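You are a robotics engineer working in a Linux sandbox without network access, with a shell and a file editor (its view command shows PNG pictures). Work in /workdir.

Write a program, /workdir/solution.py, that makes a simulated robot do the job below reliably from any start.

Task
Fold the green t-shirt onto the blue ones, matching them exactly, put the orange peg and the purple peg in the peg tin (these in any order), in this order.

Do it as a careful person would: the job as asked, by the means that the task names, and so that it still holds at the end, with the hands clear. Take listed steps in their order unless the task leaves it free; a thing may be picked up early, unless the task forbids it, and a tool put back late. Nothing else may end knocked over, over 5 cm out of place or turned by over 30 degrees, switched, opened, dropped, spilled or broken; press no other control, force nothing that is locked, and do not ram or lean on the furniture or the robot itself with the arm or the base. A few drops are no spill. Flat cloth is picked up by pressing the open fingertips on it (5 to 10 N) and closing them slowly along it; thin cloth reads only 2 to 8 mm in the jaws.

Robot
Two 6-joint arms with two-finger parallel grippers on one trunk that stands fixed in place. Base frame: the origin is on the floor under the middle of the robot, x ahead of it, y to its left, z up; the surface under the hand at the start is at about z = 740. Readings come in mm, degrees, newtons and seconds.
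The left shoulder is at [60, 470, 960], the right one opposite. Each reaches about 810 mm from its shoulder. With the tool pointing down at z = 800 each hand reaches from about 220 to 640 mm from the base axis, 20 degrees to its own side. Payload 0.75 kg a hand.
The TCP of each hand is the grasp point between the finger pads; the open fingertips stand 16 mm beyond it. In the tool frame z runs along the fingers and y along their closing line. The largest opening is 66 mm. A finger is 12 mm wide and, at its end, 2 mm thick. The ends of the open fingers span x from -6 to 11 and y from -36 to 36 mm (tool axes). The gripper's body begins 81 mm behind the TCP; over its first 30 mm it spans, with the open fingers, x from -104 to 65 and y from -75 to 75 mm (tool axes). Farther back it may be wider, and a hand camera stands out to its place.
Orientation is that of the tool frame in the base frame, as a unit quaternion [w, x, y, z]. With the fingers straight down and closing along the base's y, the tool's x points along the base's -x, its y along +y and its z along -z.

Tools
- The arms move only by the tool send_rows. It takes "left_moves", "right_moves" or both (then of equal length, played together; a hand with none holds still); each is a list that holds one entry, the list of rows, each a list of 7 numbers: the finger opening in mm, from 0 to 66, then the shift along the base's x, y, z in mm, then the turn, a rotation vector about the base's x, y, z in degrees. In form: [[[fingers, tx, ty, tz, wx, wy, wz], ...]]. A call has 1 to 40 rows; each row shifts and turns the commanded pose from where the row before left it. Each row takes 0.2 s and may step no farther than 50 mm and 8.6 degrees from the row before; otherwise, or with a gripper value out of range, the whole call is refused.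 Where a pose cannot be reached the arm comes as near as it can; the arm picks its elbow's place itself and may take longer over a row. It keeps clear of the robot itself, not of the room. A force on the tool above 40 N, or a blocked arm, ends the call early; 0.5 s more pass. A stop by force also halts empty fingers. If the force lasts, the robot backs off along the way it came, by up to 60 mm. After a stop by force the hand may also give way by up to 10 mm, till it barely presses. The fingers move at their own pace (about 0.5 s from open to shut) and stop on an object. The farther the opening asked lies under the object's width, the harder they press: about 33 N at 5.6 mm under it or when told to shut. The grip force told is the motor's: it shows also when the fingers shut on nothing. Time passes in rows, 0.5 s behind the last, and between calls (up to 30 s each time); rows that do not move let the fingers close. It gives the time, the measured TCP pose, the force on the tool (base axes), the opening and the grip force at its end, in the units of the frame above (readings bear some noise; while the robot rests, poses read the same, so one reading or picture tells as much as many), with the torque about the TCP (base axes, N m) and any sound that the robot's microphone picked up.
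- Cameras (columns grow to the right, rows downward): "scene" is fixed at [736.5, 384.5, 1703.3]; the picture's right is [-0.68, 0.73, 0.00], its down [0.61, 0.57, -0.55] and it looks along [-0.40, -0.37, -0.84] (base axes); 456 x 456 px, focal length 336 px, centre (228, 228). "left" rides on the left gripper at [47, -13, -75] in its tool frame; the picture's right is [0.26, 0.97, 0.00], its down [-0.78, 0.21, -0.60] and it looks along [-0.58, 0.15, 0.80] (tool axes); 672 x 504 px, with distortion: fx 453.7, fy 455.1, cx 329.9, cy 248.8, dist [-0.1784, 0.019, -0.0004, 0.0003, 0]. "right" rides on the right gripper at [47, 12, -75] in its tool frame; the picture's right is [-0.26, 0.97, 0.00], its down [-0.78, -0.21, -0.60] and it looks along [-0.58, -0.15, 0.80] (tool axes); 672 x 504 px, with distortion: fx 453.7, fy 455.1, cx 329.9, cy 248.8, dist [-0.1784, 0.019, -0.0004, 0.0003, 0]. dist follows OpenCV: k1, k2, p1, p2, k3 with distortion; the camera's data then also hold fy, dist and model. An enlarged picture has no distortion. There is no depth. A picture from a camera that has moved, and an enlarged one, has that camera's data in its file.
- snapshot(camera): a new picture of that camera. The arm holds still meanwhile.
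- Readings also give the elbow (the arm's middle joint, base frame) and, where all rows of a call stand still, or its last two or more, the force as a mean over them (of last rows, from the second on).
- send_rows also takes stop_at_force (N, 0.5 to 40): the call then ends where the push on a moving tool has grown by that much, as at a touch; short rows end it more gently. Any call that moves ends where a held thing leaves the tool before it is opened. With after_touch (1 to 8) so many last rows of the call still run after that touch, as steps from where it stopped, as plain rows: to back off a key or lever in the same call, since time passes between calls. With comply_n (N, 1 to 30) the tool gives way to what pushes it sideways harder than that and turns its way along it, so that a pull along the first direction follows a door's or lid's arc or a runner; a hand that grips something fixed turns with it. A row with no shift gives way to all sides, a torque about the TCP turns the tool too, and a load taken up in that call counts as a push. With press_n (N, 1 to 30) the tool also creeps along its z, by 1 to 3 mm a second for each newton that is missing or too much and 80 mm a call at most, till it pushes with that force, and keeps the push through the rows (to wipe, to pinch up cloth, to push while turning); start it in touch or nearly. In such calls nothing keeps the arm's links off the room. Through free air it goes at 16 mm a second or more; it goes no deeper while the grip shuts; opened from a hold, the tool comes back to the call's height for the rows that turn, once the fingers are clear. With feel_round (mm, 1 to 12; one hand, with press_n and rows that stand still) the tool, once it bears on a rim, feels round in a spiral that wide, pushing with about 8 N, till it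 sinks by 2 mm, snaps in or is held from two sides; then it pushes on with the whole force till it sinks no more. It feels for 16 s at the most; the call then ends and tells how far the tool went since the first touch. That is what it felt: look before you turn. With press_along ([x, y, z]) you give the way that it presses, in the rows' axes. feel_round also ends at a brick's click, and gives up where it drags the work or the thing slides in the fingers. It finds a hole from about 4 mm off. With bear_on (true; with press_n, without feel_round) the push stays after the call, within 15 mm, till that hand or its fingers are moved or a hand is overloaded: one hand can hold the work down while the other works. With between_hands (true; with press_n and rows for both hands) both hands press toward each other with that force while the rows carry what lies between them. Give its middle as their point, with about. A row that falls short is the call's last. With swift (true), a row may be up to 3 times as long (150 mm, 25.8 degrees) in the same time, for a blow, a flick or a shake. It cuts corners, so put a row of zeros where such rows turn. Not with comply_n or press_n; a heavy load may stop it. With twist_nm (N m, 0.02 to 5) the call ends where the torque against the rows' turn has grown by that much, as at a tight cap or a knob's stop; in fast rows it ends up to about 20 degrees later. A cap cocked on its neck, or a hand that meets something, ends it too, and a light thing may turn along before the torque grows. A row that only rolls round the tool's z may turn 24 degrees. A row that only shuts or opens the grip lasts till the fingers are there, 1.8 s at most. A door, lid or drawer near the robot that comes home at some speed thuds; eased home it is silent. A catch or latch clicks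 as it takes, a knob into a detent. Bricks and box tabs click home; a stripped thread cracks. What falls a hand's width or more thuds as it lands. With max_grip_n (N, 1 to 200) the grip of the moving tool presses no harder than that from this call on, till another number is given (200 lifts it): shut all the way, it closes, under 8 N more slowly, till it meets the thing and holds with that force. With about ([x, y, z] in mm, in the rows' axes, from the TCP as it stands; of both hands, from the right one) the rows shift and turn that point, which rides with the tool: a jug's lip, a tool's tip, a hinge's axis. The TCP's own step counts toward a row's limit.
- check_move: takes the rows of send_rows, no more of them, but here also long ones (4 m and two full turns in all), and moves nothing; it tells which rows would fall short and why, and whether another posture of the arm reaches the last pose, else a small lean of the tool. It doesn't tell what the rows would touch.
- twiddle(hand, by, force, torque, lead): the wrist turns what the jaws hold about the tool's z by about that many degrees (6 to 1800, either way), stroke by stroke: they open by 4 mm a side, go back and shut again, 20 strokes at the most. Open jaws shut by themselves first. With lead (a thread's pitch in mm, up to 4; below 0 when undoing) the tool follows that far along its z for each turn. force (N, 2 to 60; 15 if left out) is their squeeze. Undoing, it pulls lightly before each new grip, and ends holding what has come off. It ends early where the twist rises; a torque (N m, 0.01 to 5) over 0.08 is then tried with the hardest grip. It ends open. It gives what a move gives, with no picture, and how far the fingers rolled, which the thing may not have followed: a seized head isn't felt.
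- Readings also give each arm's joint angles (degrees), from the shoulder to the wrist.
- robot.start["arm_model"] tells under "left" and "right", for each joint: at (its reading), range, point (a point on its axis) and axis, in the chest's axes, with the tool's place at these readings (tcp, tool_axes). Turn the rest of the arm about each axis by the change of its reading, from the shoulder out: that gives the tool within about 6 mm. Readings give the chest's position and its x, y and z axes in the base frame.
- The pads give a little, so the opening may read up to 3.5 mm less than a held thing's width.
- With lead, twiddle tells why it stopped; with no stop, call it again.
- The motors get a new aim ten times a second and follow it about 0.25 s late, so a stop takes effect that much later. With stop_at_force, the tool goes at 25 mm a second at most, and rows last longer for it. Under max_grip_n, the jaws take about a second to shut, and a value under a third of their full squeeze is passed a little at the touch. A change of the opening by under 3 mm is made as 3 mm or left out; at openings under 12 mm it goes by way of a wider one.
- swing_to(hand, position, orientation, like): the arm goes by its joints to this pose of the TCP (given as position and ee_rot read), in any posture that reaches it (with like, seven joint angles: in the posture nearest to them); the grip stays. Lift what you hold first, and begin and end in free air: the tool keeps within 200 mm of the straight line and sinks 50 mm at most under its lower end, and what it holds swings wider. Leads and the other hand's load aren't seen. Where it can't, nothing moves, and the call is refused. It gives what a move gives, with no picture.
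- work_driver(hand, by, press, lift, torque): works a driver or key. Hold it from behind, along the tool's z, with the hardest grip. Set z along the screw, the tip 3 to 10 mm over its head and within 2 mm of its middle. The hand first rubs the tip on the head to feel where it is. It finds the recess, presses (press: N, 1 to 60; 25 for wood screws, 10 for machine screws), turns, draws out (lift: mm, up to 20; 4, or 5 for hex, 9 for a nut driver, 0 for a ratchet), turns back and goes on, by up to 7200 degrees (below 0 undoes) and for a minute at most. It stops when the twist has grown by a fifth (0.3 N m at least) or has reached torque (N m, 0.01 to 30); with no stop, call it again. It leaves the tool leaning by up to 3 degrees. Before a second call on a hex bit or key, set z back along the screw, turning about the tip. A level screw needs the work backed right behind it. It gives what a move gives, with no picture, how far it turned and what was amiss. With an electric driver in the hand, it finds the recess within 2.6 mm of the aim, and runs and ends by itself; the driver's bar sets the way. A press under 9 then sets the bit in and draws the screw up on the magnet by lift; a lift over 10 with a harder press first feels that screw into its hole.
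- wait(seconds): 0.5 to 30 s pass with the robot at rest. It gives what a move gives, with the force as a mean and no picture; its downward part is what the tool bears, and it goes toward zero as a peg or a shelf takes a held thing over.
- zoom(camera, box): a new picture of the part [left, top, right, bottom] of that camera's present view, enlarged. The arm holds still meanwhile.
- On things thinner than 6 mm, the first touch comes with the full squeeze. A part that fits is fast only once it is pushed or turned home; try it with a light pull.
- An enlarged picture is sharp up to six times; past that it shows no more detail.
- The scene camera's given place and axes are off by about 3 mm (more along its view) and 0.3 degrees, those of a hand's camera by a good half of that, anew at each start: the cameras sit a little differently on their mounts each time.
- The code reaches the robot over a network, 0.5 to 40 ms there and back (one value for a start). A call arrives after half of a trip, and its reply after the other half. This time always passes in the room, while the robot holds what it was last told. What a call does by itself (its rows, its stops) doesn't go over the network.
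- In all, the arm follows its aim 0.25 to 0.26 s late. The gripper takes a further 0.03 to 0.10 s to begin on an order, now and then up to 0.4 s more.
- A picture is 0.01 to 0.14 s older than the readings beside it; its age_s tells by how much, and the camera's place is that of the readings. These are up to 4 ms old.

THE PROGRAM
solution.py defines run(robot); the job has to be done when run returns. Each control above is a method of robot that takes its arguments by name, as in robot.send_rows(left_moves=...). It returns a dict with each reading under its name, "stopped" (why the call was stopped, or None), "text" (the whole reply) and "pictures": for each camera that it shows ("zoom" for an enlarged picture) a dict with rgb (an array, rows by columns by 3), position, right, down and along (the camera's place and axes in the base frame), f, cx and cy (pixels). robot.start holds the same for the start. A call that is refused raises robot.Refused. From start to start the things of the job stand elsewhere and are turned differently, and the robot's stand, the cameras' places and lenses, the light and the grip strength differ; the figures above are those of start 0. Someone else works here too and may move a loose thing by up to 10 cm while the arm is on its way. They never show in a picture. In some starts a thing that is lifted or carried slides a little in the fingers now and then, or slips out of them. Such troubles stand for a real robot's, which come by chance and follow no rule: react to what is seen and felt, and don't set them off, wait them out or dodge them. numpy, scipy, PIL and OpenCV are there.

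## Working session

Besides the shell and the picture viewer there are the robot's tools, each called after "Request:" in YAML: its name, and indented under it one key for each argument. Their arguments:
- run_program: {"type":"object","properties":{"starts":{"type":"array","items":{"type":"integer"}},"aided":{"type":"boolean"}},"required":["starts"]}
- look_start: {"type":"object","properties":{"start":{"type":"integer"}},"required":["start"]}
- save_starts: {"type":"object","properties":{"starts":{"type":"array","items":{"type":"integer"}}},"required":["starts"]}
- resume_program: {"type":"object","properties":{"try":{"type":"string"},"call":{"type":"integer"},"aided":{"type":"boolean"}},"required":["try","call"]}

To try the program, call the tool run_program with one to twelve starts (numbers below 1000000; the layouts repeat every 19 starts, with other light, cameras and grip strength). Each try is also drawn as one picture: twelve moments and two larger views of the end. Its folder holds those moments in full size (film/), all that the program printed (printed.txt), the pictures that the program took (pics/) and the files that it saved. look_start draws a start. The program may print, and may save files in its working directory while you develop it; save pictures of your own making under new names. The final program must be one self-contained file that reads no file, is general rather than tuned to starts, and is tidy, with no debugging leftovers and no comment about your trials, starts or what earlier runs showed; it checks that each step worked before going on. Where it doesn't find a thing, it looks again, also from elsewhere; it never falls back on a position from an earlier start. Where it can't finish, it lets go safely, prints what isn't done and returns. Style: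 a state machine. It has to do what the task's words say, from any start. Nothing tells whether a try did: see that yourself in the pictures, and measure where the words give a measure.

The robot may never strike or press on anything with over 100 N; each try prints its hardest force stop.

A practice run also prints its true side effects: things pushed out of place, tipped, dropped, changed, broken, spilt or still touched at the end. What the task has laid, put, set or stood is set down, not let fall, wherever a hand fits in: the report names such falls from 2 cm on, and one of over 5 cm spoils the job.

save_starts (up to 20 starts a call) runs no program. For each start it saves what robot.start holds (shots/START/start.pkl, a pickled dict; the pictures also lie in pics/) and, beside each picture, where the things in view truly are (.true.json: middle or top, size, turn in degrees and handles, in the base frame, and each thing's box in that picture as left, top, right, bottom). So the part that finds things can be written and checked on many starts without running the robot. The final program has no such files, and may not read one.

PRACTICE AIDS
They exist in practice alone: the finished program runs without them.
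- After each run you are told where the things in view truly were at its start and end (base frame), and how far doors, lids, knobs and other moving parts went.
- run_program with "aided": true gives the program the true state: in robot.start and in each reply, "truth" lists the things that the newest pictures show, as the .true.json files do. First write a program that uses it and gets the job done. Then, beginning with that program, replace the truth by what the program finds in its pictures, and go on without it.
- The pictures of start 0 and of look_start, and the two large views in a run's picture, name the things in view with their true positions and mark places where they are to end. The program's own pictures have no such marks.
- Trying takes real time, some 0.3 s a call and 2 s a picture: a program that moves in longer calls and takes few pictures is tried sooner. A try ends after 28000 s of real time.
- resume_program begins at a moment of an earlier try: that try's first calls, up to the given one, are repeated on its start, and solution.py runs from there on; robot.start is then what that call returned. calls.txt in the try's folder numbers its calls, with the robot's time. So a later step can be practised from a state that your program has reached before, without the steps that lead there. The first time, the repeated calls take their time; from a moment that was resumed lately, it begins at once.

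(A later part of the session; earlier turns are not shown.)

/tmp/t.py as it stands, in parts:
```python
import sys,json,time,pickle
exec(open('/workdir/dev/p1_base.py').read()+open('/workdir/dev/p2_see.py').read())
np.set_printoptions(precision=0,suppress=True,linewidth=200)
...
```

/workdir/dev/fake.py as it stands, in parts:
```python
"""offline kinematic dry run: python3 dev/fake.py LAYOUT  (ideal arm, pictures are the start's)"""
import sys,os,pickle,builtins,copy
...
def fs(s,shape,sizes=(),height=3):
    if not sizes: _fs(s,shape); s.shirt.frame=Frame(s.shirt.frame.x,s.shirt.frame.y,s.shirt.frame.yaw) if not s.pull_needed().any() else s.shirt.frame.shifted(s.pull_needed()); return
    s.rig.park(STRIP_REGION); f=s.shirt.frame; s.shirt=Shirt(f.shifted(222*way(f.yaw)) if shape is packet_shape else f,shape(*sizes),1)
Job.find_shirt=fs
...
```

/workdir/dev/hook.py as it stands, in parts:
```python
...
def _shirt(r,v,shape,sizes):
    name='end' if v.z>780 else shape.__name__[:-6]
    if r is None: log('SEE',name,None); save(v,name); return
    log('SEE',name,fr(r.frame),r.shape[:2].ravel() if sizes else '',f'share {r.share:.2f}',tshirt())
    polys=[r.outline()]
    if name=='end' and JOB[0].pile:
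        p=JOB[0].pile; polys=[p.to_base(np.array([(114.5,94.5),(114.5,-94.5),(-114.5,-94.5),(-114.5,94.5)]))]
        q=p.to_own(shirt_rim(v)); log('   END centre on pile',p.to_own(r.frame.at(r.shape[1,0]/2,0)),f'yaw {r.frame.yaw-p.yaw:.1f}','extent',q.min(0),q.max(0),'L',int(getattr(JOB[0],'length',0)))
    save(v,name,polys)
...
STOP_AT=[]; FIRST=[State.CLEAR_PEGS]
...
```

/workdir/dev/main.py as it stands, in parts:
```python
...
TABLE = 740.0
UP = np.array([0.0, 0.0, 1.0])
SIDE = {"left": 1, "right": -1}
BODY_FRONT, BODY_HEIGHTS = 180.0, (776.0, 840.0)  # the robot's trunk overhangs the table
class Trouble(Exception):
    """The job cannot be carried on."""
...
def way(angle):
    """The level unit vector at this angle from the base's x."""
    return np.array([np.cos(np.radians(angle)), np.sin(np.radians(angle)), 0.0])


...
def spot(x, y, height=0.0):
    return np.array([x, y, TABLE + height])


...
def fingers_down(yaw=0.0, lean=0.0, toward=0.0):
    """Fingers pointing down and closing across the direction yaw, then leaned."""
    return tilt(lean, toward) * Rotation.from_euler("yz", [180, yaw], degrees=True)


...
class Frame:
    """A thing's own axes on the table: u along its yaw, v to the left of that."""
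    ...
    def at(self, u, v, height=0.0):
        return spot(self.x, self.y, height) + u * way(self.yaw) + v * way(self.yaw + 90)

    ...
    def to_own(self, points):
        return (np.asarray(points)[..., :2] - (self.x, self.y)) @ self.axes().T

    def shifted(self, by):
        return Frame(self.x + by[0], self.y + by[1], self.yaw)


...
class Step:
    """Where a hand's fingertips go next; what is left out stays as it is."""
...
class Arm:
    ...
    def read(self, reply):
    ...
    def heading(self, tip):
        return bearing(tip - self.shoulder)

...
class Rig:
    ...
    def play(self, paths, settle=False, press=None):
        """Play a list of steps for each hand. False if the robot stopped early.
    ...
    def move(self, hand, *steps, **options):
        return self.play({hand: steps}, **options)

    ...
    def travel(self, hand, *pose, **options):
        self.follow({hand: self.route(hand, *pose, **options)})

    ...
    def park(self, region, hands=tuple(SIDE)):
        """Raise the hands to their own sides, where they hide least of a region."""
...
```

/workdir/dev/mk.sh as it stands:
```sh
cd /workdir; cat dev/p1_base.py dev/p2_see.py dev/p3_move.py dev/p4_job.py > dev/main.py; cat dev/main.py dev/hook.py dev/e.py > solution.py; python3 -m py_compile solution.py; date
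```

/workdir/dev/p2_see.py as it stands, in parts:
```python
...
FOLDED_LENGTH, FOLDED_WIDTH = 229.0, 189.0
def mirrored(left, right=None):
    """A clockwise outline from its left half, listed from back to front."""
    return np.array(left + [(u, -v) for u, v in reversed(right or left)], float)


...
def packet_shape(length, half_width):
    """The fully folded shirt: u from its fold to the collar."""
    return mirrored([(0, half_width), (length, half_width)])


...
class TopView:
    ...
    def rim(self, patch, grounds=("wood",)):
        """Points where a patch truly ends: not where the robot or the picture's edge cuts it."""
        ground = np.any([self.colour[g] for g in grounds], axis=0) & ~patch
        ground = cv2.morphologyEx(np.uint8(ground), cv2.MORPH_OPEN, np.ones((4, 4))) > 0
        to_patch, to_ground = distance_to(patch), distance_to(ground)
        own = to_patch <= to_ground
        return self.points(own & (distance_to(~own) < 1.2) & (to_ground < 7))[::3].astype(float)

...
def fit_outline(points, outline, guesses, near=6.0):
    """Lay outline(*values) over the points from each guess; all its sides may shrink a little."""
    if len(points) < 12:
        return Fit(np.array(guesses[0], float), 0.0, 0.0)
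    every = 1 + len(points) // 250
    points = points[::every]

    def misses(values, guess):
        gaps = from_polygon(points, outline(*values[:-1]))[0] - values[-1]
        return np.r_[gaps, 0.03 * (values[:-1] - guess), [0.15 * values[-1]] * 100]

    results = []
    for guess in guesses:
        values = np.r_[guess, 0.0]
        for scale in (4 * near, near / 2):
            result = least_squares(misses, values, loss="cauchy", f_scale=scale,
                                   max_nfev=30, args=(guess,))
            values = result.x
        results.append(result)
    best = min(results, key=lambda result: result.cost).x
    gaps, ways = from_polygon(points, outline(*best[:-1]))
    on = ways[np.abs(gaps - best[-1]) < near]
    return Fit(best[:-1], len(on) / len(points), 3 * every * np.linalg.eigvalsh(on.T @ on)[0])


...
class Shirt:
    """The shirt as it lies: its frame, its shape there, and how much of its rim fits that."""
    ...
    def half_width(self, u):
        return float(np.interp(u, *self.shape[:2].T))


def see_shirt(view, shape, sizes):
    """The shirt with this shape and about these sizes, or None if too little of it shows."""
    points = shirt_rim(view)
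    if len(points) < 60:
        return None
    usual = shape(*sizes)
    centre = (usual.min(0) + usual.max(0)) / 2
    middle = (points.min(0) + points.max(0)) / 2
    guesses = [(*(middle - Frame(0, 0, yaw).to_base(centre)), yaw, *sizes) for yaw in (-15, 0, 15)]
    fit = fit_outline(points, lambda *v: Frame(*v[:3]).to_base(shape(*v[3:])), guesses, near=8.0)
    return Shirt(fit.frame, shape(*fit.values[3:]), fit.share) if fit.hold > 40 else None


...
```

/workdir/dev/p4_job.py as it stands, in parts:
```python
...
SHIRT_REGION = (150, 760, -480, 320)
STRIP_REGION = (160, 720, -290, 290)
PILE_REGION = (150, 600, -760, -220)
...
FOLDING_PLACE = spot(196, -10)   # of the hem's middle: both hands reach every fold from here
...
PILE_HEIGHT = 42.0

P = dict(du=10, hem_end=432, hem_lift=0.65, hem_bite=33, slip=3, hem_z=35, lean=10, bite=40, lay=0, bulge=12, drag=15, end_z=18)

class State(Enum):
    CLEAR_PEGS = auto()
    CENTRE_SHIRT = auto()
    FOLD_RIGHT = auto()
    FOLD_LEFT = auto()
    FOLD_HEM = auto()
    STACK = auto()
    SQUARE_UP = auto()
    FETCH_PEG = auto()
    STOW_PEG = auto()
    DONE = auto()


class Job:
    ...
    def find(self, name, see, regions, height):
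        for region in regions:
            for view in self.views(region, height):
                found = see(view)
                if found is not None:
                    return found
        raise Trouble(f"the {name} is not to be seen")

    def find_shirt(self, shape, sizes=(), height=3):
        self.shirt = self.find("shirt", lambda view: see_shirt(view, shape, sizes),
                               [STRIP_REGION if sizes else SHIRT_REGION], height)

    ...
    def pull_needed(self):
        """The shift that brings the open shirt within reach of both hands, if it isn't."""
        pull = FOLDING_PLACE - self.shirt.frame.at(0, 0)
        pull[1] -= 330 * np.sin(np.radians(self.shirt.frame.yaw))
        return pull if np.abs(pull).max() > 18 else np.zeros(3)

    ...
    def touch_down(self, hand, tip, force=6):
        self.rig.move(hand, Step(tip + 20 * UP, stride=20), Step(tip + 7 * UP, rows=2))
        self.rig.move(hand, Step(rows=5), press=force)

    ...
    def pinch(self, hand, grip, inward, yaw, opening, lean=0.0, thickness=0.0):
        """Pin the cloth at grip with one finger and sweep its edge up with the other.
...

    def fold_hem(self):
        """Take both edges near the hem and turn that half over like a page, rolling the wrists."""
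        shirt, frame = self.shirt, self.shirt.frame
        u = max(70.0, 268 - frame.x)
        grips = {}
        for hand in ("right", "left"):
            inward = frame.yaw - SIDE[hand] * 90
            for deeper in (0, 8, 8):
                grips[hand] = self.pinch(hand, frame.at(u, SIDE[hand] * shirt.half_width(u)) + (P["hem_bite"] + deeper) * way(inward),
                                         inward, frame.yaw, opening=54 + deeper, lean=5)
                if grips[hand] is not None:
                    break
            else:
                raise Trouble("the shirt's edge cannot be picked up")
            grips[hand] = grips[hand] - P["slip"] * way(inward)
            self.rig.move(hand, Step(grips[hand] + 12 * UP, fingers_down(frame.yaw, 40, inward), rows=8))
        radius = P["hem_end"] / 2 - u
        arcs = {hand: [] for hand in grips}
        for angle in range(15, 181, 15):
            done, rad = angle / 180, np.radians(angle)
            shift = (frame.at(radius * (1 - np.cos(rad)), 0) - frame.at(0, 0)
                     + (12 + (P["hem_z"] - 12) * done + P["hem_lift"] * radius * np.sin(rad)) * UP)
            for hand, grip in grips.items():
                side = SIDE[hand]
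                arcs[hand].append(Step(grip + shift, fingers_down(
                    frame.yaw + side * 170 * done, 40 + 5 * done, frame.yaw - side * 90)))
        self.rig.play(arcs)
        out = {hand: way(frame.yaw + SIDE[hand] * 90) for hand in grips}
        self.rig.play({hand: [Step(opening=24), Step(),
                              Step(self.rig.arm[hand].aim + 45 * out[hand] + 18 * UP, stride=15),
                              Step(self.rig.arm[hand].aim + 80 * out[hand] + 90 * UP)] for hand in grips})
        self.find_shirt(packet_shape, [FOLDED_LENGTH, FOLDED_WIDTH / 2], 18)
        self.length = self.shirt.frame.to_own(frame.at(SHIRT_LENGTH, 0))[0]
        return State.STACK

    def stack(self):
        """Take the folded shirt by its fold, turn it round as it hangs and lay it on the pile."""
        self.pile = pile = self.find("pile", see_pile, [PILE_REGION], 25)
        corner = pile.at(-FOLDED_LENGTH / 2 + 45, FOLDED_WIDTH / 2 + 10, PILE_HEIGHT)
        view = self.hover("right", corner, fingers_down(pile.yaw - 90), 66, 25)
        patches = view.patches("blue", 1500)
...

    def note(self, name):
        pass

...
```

View /workdir/pics/v.png

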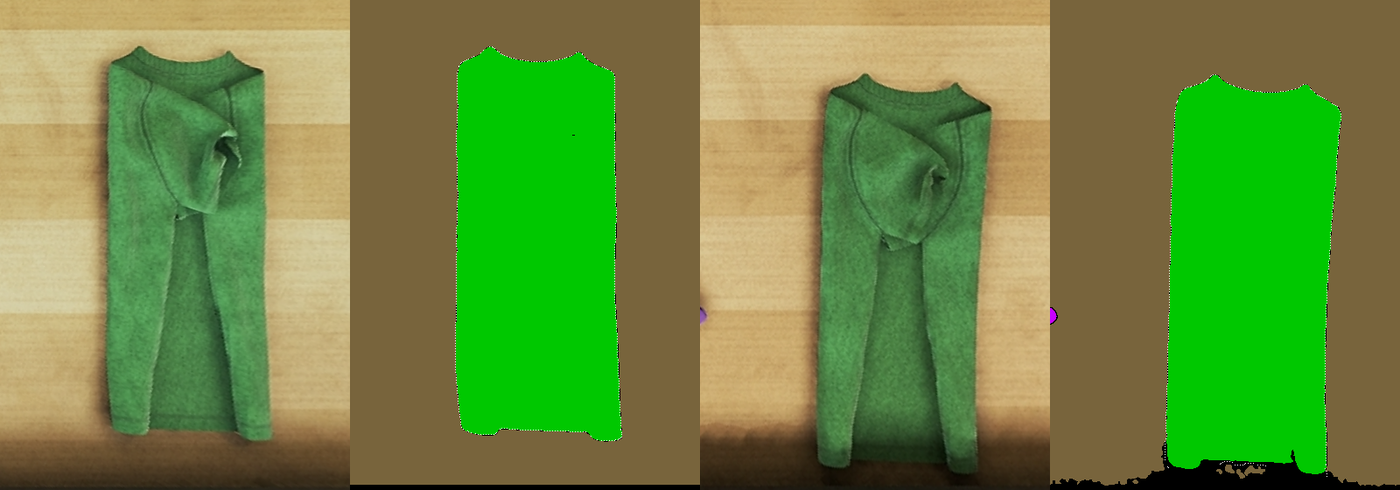

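```bash
cd /workdir && python3 - <<'E'
p='dev/p2_see.py'; s=open(p).read()
s=s.replace("(to_ground < 7))[::3].astype(float)","(to_ground < 7)).astype(float)")
s=s.replace("""    if len(points) < 12:
""","""    if len(points) < 36:
""")
s=s.replace("""    every = 1 + len(points) // 250
    points = points[::every]
""","""    every = max(3.0, len(points) / 250)
    points = np.random.default_rng(0).permutation(points)[:int(len(points) / every)]
""")
s=s.replace("3 * every * np.linalg","every * np.linalg")
s=s.replace("if len(points) < 60:","if len(points) < 180:")
s=s.replace('''    """The fully folded shirt: u from its fold to the collar."""
    return mirrored([(0, half_width), (length, half_width)])''','''    """The fully folded shirt, about its middle."""
    return mirrored([(-length / 2, half_width), (length / 2, half_width)])''')
open(p,'w').write(s)

p='dev/p4_job.py'; s=open(p).read()
a=s.index("P = dict("); b=s.index("\n",a)
s=s[:a]+"P = dict(du=10, plan='R', crease=222, loss=14, lift=0.65, hem_bite=33, slip=3, hem_z=35, peak=80, lean=15, bite=42, lay=50, end_z=16, end_v=30)"+s[b:]
s=s.replace("    FOLD_HEM = auto()\n","    FOLD_HEM = auto()\n    BRING_ALONGSIDE = auto()\n")
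a=s.index("    def fold_hem("); b=s.index("    def note(")
s=s[:a]+'''    def fold_hem(self):
        """Take both edges near one end and turn that half over like a page, rolling the wrists."""
        shirt, frame = self.shirt, self.shirt.frame
        sign = 1 if P["plan"] == "F" else -1
        u = max(70.0, 268 - frame.x) if sign > 0 else 365.0
        grips = {}
        for hand in ("right", "left"):
            inward = frame.yaw - SIDE[hand] * 90
            for deeper in (0, 8, 8):
                grips[hand] = self.pinch(hand, frame.at(u, SIDE[hand] * shirt.half_width(u)) + (P["hem_bite"] + deeper) * way(inward),
                                         inward, frame.yaw, opening=54 + deeper, lean=5, thickness=0 if sign > 0 else 16)
                if grips[hand] is not None:
                    break
            else:
                raise Trouble("the shirt's edge cannot be picked up")
            grips[hand] = grips[hand] - P["slip"] * way(inward)
            self.rig.move(hand, Step(grips[hand] + 16 * UP, fingers_down(frame.yaw, 48, inward), rows=9))
        radius = abs(P["crease"] - u) - P["loss"] / 2
        arcs = {hand: [] for hand in grips}
        for angle in range(15, 181, 15):
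            done, rad = angle / 180, np.radians(angle)
            shift = (sign * radius * (1 - np.cos(rad)) * way(frame.yaw)
                     + (16 + (P["hem_z"] - 16) * done + P["lift"] * radius * np.sin(rad)) * UP)
            for hand, grip in grips.items():
                side, back = SIDE[hand], 0 if sign > 0 else 12 * done
                arcs[hand].append(Step(grip + shift, fingers_down(
                    frame.yaw + sign * side * 175 * done - side * back, 48 + 7 * done + (P["peak"] - 52) * np.sin(rad),
                    frame.yaw - side * (90 + back))))
        self.rig.play(arcs)
        self.note("halved")
        out = {hand: way(frame.yaw + SIDE[hand] * 85) for hand in grips}
        self.rig.play({hand: [Step(opening=24), Step(),
                              Step(self.rig.arm[hand].aim + 45 * out[hand] + 18 * UP, stride=15),
                              Step(self.rig.arm[hand].aim + 80 * out[hand] + 90 * UP)] for hand in grips})
        self.turned = sign > 0
        return State.BRING_ALONGSIDE

    def bring_alongside(self):
        """Slide the folded shirt under the fingertips to the pile's side, collar ahead."""
        self.pile = self.pile or self.find("pile", see_pile, [PILE_REGION], 25)
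        self.find_shirt(packet_shape, [FOLDED_LENGTH, FOLDED_WIDTH / 2], 18)
        frame, arm = self.shirt.frame, self.rig.arm["right"]
        start = frame.at(0, 0)
        goal = self.pile.at(0, FOLDED_WIDTH + (70 if P["plan"] == "R" else 20))
        goal[0] = max(goal[0], BODY_FRONT + FOLDED_LENGTH / 2 + 20)
        angle = self.pile.yaw - frame.yaw - (0 if self.turned else 180)
        if np.linalg.norm(goal - start) < 22 and abs(angle) < 7:
            return State.STACK
        yaw = arm.heading(start) - angle / 2
        self.rig.travel("right", start + 70 * UP, fingers_down(yaw), opening=66)
        self.touch_down("right", start + 12 * UP, force=8)
        steps, level = [], (arm.aim[2] - TABLE) * UP
        if abs(angle) > 20:
            middle = spot(max(start[0], 355), max(start[1], goal[1] + 30))
            steps = [Step(middle + level, stride=15)]
            steps += [Step(turn=fingers_down(yaw + t * angle)) for t in (1 / 3, 2 / 3, 1)]
        elif start[0] > goal[0] + 60:
            steps = [Step(spot(goal[0] + 30, max(start[1] - 80, goal[1])) + level, stride=15)]
        self.rig.move("right", *steps, Step(goal + level, fingers_down(yaw + angle), stride=15), press=8)
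        self.rig.move("right", Step(np.r_[arm.tip[:2], TABLE + 80], stride=20))
        self.turned = True
        return State.BRING_ALONGSIDE

    def stack(self):
        """Take the folded shirt by one side and draw it up onto the pile."""
        pile, frame, arm, bite = self.pile, self.shirt.frame, self.rig.arm["right"], P["bite"]
        half, side = self.shirt.half_width(0), -1 if P["plan"] == "R" else 1
        grip = self.pinch("right", frame.at(0, side * (half - bite)), frame.yaw - side * 90, frame.yaw,
                          opening=66, lean=P["lean"], thickness=40)
        if grip is None:
            raise Trouble("missed")
        self.note("grabbed")
        u, v = pile.to_own(grip)
        end = -half + P["end_v"]
        if side < 0:
            path = [(v - 15, 45, 25), (v - 55, 100, 25), (55, 118, 25), (0, 112, 30)]
        else:
            hinge, radius = v - (2 * half - bite), 2 * half - bite
            path = [(hinge + radius * np.cos(np.radians(a)), 10 + 0.92 * radius * np.sin(np.radians(a)), lean)
                    for a, lean in ((20, -35), (45, -30), (70, -15), (95, 0), (120, 15))]
        path += [(end + 25, PILE_HEIGHT + 45, P["lay"] - 10), (end, PILE_HEIGHT + P["end_z"], P["lay"])]
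        steps = [Step(pile.at(u * max(0, 1 - i / (len(path) - 3)) - 3, across, height),
                      fingers_down(pile.yaw, lean, pile.yaw + 90), stride=16)
                 for i, (across, height, lean) in enumerate(path)]
        self.rig.move("right", *steps[:3])
        self.note("over")
        self.rig.move("right", *steps[3:])
        self.note("laid")
        back = arm.aim_turn.apply([0, 0, -1])
        self.rig.move("right", Step(opening=24), Step(), Step(arm.aim + 55 * back - 15 * UP, stride=15),
                      Step(arm.aim + 80 * back + 60 * UP))
        return State.SQUARE_UP

'''+s[b:]
s=s.replace("STRIP_REGION = (160, 720, -290, 290)","STRIP_REGION = (160, 720, -480, 200)")
s=s.replace("pull = FOLDING_PLACE - self","pull = FOLDING_PLACE + (19 * (P['plan'] == 'R'), 0, 0) - self")
open(p,'w').write(s)
p='dev/hook.py'; s=open(p).read()
s=s.replace("p.to_own(r.frame.at(r.shape[1,0]/2,0))","p.to_own(r.frame.at(0,0))").replace(""",'L',int(getattr(JOB[0],'length',0)))""",")")
s=s.replace("r.shape[:2].ravel() if sizes","r.shape[:2].ravel()[1:] if sizes")
open(p,'w').write(s)
p='dev/fake.py'; s=open(p).read()
s=s.replace("s.shirt=Shirt(f.shifted(222*way(f.yaw)) if shape is packet_shape else f,shape(*sizes),1)","s.shirt=Shirt(f if shape is not packet_shape else Frame(*s.rig.lastp[:2],s.pile.yaw) if len(s.shirt.shape)==4 else f.shifted((335 if P['plan']=='F' else 110)*way(f.yaw)),shape(*sizes),1)")
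s=s.replace("    s.rig.park(STRIP_REGION); f=","    s.rig.lastp=s.rig.arm['right'].aim; s.rig.park(STRIP_REGION); f=")
open(p,'w').write(s)
E
cat > dev/e.py <<'E'
def setup():
    P.update([dict(),dict(lean=35),dict(plan='F'),dict(plan='F',lean=35)][VAR%4])
    STOP_AT.append('FETCH_PEG')
E
sh dev/mk.sh; for k in 0 38; do python3 dev/fake.py $k; grep -A99 'STATE FOLD_HEM' /tmp/x_start$k/log.txt | grep -E '!!|STATE|Trouble|Error' | head -50; done; python3 /tmp/t.py | cut -c1-100
```

```text
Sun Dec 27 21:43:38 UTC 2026
  36.6 STATE FOLD_HEM call 23
  46.8    !! left [534. 140. 870.] [34. 51. 43.  3. 85. 29.] e=0 er=0 dq=18 hit=False low=962
  54.9    !! left [580.  54. 754.] [28. 67. 43. 44. 54.  5.] e=3 er=0 dq=5 hit=False low=776
  54.9    !! left [580.  54. 755.] [27. 67. 43. 48. 55.  2.] e=12 er=1 dq=5 hit=False low=770
  54.9    !! left [580.  54. 756.] [26. 67. 43. 53. 57. -0.] e=23 er=2 dq=5 hit=False low=763
  57.2    !! left [579.  54. 764.] [26. 67. 45. 57. 56. -9.] e=8 er=1 dq=8 hit=False low=765
  57.2    !! right [376. -74. 845.] [  29.   40.  109.  101.   68. -172.] e=0 er=4 dq=2 hit=False low=809
  57.2    !! right [366. -74. 841.] [  29.   39.  111.  101.   67. -172.] e=0 er=9 dq=2 hit=False low=807
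  57.2    !! right [357. -74. 837.] [  30.   39.  112.  101.   66. -172.] e=0 er=15 dq=2 hit=False low=805
  57.2    !! right [348. -74. 833.] [  31.   38.  114.  102.   65. -172.] e=0 er=20 dq=2 hit=False low=803
  57.2    !! left [367.  55. 841.] [  32.   40.  108.  102.   66. -172.] e=0 er=8 dq=2 hit=False low=808
  57.2    !! left [357.  55. 837.] [  32.   40.  110.  102.   65. -172.] e=0 er=13 dq=2 hit=False low=806
  57.2    !! left [348.  55. 833.] [  33.   39.  111.  102.   63. -172.] e=0 er=19 dq=2 hit=False low=804
  57.2    !! right [340. -74. 827.] [  32.   37.  115.  101.   63. -172.] e=0 er=25 dq=2 hit=False low=801
  57.2    !! right [333. -74. 822.] [  33.   37.  116.  101.   61. -172.] e=0 er=30 dq=2 hit=False low=798
  57.2    !! right [326. -74. 816.] [  34.   36.  117.  101.   60. -172.] e=0 er=36 dq=2 hit=False low=796
  57.2    !! left [341.  55. 827.] [  34.   38.  112.  102.   62. -172.] e=0 er=24 dq=2 hit=False low=801
  57.2    !! left [334.  55. 822.] [  35.   38.  113.  102.   60. -172.] e=0 er=29 dq=2 hit=False low=799
  57.2    !! left [326.  55. 816.] [  36.   38.  114.  102.   58. -172.] e=0 er=34 dq=2 hit=False low=797
  57.2    !! right [321. -74. 809.] [  34.   36.  117.  100.   58. -172.] e=0 er=40 dq=2 hit=False low=794
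  57.2    !! right [317. -74. 803.] [  35.   36.  118.  100.   56. -172.] e=0 er=44 dq=2 hit=False low=791
  57.2    !! right [312. -74. 796.] [  36.   36.  118.   99.   54. -172.] e=0 er=49 dq=2 hit=False low=789
  57.2    !! left [322.  55. 809.] [  37.   37.  114.  101.   57. -172.] e=0 er=38 dq=2 hit=False low=795
  57.2    !! left [317.  55. 803.] [  37.   37.  115.  100.   55. -172.] e=0 er=42 dq=2 hit=False low=792
  57.2    !! left [313.  55. 796.] [  38.   37.  115.   99.   53. -172.] e=0 er=47 dq=2 hit=False low=790
  57.2    !! right [311. -74. 789.] [  37.   36.  117.   98.   52. -172.] e=0 er=52 dq=2 hit=False low=787
  57.2    !! right [309. -74. 782.] [  37.   36.  117.   96.   50. -172.] e=0 er=56 dq=2 hit=False low=785
  57.2    !! right [308. -74. 775.] [  38.   36.  117.   95.   47. -172.] e=0 er=60 dq=2 hit=False low=783
  57.2    !! left [311.  55. 789.] [  39.   37.  114.   98.   51. -172.] e=0 er=50 dq=2 hit=False low=788
  57.2    !! left [310.  55. 782.] [  39.   37.  114.   96.   49. -172.] e=0 er=54 dq=2 hit=False low=786
  57.2    !! left [308.  55. 775.] [  40.   37.  114.   95.   46. -172.] e=0 er=57 dq=2 hit=False low=784
  64.9    !! right [308. -74. 775.] [  38.   36.  117.   95.   47. -172.] e=0 er=60 dq=0 hit=False low=783
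  64.9    !! left [308.  55. 775.] [  40.   37.  114.   95.   46. -172.] e=0 er=57 dq=0 hit=False low=784
  64.9    !! right [308. -74. 775.] [  38.   36.  117.   95.   47. -172.] e=0 er=60 dq=0 hit=False low=783
  64.9    !! left [308.  55. 775.] [  40.   37.  114.   95.   46. -172.] e=0 er=57 dq=0 hit=False low=784
  64.9    !! right [309. -85. 780.] [  37.   35.  118.   94.   48. -172.] e=0 er=60 dq=2 hit=False low=787
  64.9    !! right [310. -96. 784.] [  35.   34.  120.   93.   49. -172.] e=0 er=60 dq=2 hit=False low=791
  64.9    !! right [ 311. -107.  788.] [  34.   32.  121.   91.   49. -172.] e=0 er=60 dq=2 hit=False low=796
  64.9    !! right [ 311. -118.  793.] [  32.   31.  123.   90.   50. -172.] e=0 er=60 dq=2 hit=False low=800
  64.9    !! left [309.  67. 780.] [  39.   36.  115.   94.   47. -172.] e=0 er=57 dq=2 hit=False low=788
  64.9    !! left [310.  78. 784.] [  37.   35.  117.   93.   48. -172.] e=0 er=58 dq=2 hit=False low=792
  64.9    !! left [311.  89. 788.] [  36.   33.  119.   91.   49. -172.] e=0 er=58 dq=2 hit=False low=797
  64.9    !! left [312. 100. 793.] [  34.   32.  120.   90.   49. -172.] e=0 er=58 dq=2 hit=False low=801
  64.9    !! right [ 312. -130.  817.] [  30.   26.  124.   86.   51. -172.] e=0 er=56 dq=5 hit=False low=825
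  64.9    !! right [ 313. -142.  841.] [  28.   22.  126.   82.   53. -172.] e=0 er=52 dq=5 hit=False low=846
  64.9    !! right [ 314. -153.  865.] [  26.   17.  126.   77.   54. -172.] e=0 er=48 dq=5 hit=False low=867
  64.9    !! left [313. 112. 817.] [  33.   27.  122.   86.   50. -172.] e=0 er=54 dq=5 hit=False low=824
  64.9    !! left [314. 123. 841.] [  31.   23.  123.   82.   52. -172.] e=0 er=50 dq=5 hit=False low=845
  64.9    !! left [316. 135. 865.] [  29.   18.  124.   78.   53. -172.] e=0 er=46 dq=5 hit=False low=866
  67.2 STATE BRING_ALONGSIDE call 39
  36.4 STATE FOLD_HEM call 23
  43.9    !! right [268. -79. 751.] [ 56.  29. 117.  44.  20.  16.] e=0 er=0 dq=17 hit=False low=809
  43.9    !! right [268. -80. 752.] [ 54.  28. 120.  65.  18.  -6.] e=0 er=0 dq=23 hit=False low=801
  43.9    !! right [268. -80. 753.] [ 53.  29. 123.  87.  20. -29.] e=0 er=0 dq=23 hit=False low=792
  43.9    !! right [268. -80. 754.] [ 51.  29. 125. 103.  24. -47.] e=0 er=0 dq=18 hit=False low=783
  53.9    !! left [268.  47. 752.] [ 57.  31. 113.  56.  19.   6.] e=0 er=0 dq=20 hit=False low=801
  53.9    !! left [268.  47. 753.] [ 55.  31. 116.  78.  19. -18.] e=0 er=0 dq=23 hit=False low=792
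  53.9    !! left [268.  47. 754.] [ 54.  32. 119.  98.  22. -38.] e=0 er=0 dq=20 hit=False low=783
  66.2 STATE BRING_ALONGSIDE call 39
  88.9 STATE BRING_ALONGSIDE call 47
  90.8 STATE STACK call 48
 107.4 STATE SQUARE_UP call 57
Trouble: dev stop
 0 shirt(-1,4,-0) orange(0,1,-1) purple(-1,1,-0) pile(-3,5,-2) tin(0,5,-0) 0.6s
 1 shirt(2,8,-0) orange(6,11,-0) purple(5,9,0) pile(1,11,0) tin(3,10,-0) 0.7s
 2 shirt(-0,4,-0) orange(2,2,0) purple(1,1,0) pile(-5,2,0) tin(-0,3,-1) 0.7s
 3 shirt(-0,1,-0) orange(0,0,0) purple(-3,-0,1) pile(-3,-0,-3) tin(-1,0,-1) 0.6s
 4 shirt(3,11,-0) orange(6,9,0) purple(3,8,0) pile(7,17,-3) tin(4,15,0) 0.7s
 5 shirt(3,2,-1) orange(1,-2,2) purple(0,-1,-1) pile(-6,1,0) tin(-0,-1,0) 0.7s
 6 shirt(5,3,0) orange(5,2,0) purple(4,0,-0) pile(12,9,-2) tin(7,9,1) 0.6s
 7 shirt(-4,-7,-0) orange(-2,-8,0) purple(-2,-9,-1) pile(-10,-10,-3) tin(-4,-9,0) 0.7s
 8 shirt(-5,2,-0) orange(-3,3,-0) purple(-4,1,-0) pile(-8,2,-0) tin(-3,3,-0) 0.7s
 9 shirt(7,-8,0) orange(7,-13,-1) purple(4,-9,1) pile(9,1,-0) tin(5,-3,1) 0.7s
10 shirt(1,1,-1) orange(6,-2,0) purple(3,-5,0) pile(-0,3,-3) tin(0,-0,-1) 0.7s
11 shirt(-6,-2,-0) orange(-4,-4,0) purple(-5,-4,0) pile(-9,-4,-3) tin(-6,-6,-1) 0.8s
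12 shirt(-1,5,-0) orange(0,3,-0) purple(-0,2,-0) pile(-5,5,-2) tin(-1,4,-1) 0.7s
13 shirt(-2,-5,0) orange(-2,-4,-0) purple(-2,-3,-1) pile(-1,-11,0) tin(2,-9,-1) 0.8s
14 shirt(5,5,0) orange(5,8,-0) purple(4,5,-1) pile(-1,7,-1) tin(3,5,1) 0.7s
15 shirt(1,6,-0) orange(-0,5,1) purple(-1,11,1) pile(4,12,1) tin(1,8,0) 0.9s
16 shirt(3,6,-0) orange(4,7,-1) purple(5,5,-3) pile(2,7,-1) tin(3,1,-0) 0.7s
17 shirt(4,1,0) orange(5,1,1) purple(3,3,1) pile(10,5,1) tin(6,4,1) 0.7s
18 shirt(-4,2,-0) orange(-6,1,1) purple(-6,2,0) pile(-6,1,-1) tin(-1,4,-0) 0.7s
```

```bash
cd /workdir && python3 - <<'E'
p='dev/p4_job.py'; s=open(p).read()
s=s.replace("inward, frame.yaw, opening=54 + deeper, lean=5,","inward, frame.yaw + SIDE[hand] * skew, opening=54 + deeper, lean=5,")
s=s.replace("        grips = {}\n","        grips = {}\n        skew, roll, first = (0, 175, 48) if sign > 0 else (12, 143, 36)\n")
s=s.replace("fingers_down(frame.yaw, 48, inward), rows=9))","fingers_down(frame.yaw + SIDE[hand] * skew, first, inward), rows=9))")
s=s.replace("0 if sign > 0 else 12 * done","0 if sign > 0 else -14 * done")
s=s.replace("""frame.yaw + sign * side * 175 * done - side * back, 48 + 7 * done + (P["peak"] - 52) * np.sin(rad),""","""frame.yaw + side * (skew + sign * roll * done), first + (52 - first) * done + (P["peak"] - 26 - first / 2) * np.sin(rad),""")
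open(p,'w').write(s)
E
sh dev/mk.sh; for k in 0 7 39; do python3 dev/fake.py $k; grep -A99 'STATE FOLD_HEM' /tmp/x_start$k/log.txt | grep -E '!!|STATE|Trouble|Error' | grep -v 'e=0 er=0 dq=.. hit=False low=[78]' | head -14; done
```

```text
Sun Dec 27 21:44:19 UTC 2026
  36.6 STATE FOLD_HEM call 23
  46.8    !! left [534. 140. 870.] [34. 51. 43.  3. 85. 38.] e=0 er=0 dq=18 hit=False low=961
  57.2    !! right [348. -74. 833.] [  38.   33.  127.  133.   59. -172.] e=0 er=9 dq=3 hit=False low=799
  57.2    !! left [348.  55. 833.] [  40.   34.  124.  134.   58. -172.] e=0 er=8 dq=3 hit=False low=799
  57.2    !! right [340. -74. 827.] [  39.   33.  128.  134.   57. -172.] e=0 er=14 dq=2 hit=False low=797
  57.2    !! right [333. -74. 822.] [  40.   32.  129.  135.   55. -172.] e=0 er=18 dq=2 hit=False low=795
  57.2    !! right [326. -74. 816.] [  42.   32.  130.  137.   53. -172.] e=0 er=23 dq=2 hit=False low=794
  57.2    !! left [341.  55. 827.] [  41.   34.  125.  135.   56. -172.] e=0 er=12 dq=2 hit=False low=797
  57.2    !! left [334.  55. 822.] [  43.   33.  126.  136.   53. -172.] e=0 er=17 dq=2 hit=False low=795
  57.2    !! left [326.  55. 816.] [  44.   33.  127.  138.   51. -172.] e=0 er=22 dq=2 hit=False low=794
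  57.2    !! right [321. -74. 809.] [  43.   31.  130.  138.   50. -172.] e=0 er=27 dq=3 hit=False low=792
  57.2    !! right [317. -74. 803.] [  44.   31.  130.  139.   47. -172.] e=0 er=32 dq=3 hit=False low=791
  57.2    !! right [312. -74. 796.] [  46.   30.  131.  140.   44. -172.] e=0 er=36 dq=3 hit=False low=789
  57.2    !! left [322.  55. 809.] [  45.   32.  127.  138.   48. -172.] e=0 er=26 dq=3 hit=False low=792
  37.4 STATE FOLD_HEM call 23
  57.8    !! right [347. -79. 839.] [  37.   34.  128.  132.   63. -172.] e=0 er=3 dq=5 hit=False low=800
  57.8    !! right [333. -79. 833.] [  39.   33.  130.  135.   61. -172.] e=0 er=11 dq=3 hit=False low=798
  57.8    !! left [334.  50. 833.] [  42.   34.  126.  136.   58. -172.] e=0 er=9 dq=3 hit=False low=798
  57.8    !! right [325. -79. 827.] [  40.   32.  131.  136.   59. -172.] e=0 er=16 dq=2 hit=False low=797
  57.8    !! right [318. -78. 822.] [  42.   31.  132.  138.   57. -172.] e=0 er=21 dq=2 hit=False low=795
  57.8    !! right [311. -78. 816.] [  43.   31.  133.  140.   54. -172.] e=0 er=26 dq=2 hit=False low=794
  57.8    !! left [327.  50. 827.] [  43.   33.  127.  137.   56. -172.] e=0 er=14 dq=2 hit=False low=797
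  57.8    !! left [319.  51. 822.] [  45.   33.  128.  139.   54. -172.] e=0 er=19 dq=2 hit=False low=795
  57.8    !! left [312.  51. 816.] [  46.   32.  128.  141.   52. -172.] e=0 er=24 dq=2 hit=False low=794
  57.8    !! right [306. -78. 809.] [  44.   30.  133.  141.   52. -172.] e=0 er=30 dq=3 hit=False low=792
  57.8    !! right [302. -78. 803.] [  46.   30.  134.  142.   49. -172.] e=0 er=34 dq=3 hit=False low=790
  57.8    !! right [297. -78. 796.] [  47.   30.  134.  144.   46. -172.] e=0 er=39 dq=3 hit=False low=789
  57.8    !! left [308.  51. 809.] [  47.   32.  129.  141.   49. -172.] e=0 er=28 dq=3 hit=False low=792
  41.0 STATE FOLD_HEM call 23
  72.4 STATE BRING_ALONGSIDE call 39
  97.9 STATE BRING_ALONGSIDE call 47
 101.8 STATE STACK call 48
 120.2 STATE SQUARE_UP call 57
Trouble: dev stop
```

```bash
cd /workdir && sed -i 's/else -14 \* done/else 12 * done/; s/(12, 143, 36)/(12, 137, 36)/' dev/p4_job.py; sh dev/mk.sh; for k in 0 7 20; do python3 dev/fake.py $k; grep -A99 'STATE FOLD_HEM' /tmp/x_start$k/log.txt | grep -E '!!|STATE|Trouble|Error' | grep -v 'e=0 er=[0-5] dq=.* hit=False low=[789]' | head -12; done
```

```text
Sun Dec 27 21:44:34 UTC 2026
  36.6 STATE FOLD_HEM call 23
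  65.4 STATE BRING_ALONGSIDE call 39
  94.0 STATE BRING_ALONGSIDE call 48
  96.7 STATE STACK call 49
 112.3 STATE SQUARE_UP call 58
Trouble: dev stop
  37.4 STATE FOLD_HEM call 23
  66.0 STATE BRING_ALONGSIDE call 39
  92.7 STATE BRING_ALONGSIDE call 47
  95.2 STATE STACK call 48
 110.6 STATE SQUARE_UP call 57
Trouble: dev stop
  41.0 STATE FOLD_HEM call 23
  71.4 STATE BRING_ALONGSIDE call 39
  98.2 STATE BRING_ALONGSIDE call 48
 102.1 STATE STACK call 49
 119.1 STATE SQUARE_UP call 58
Trouble: dev stop
```

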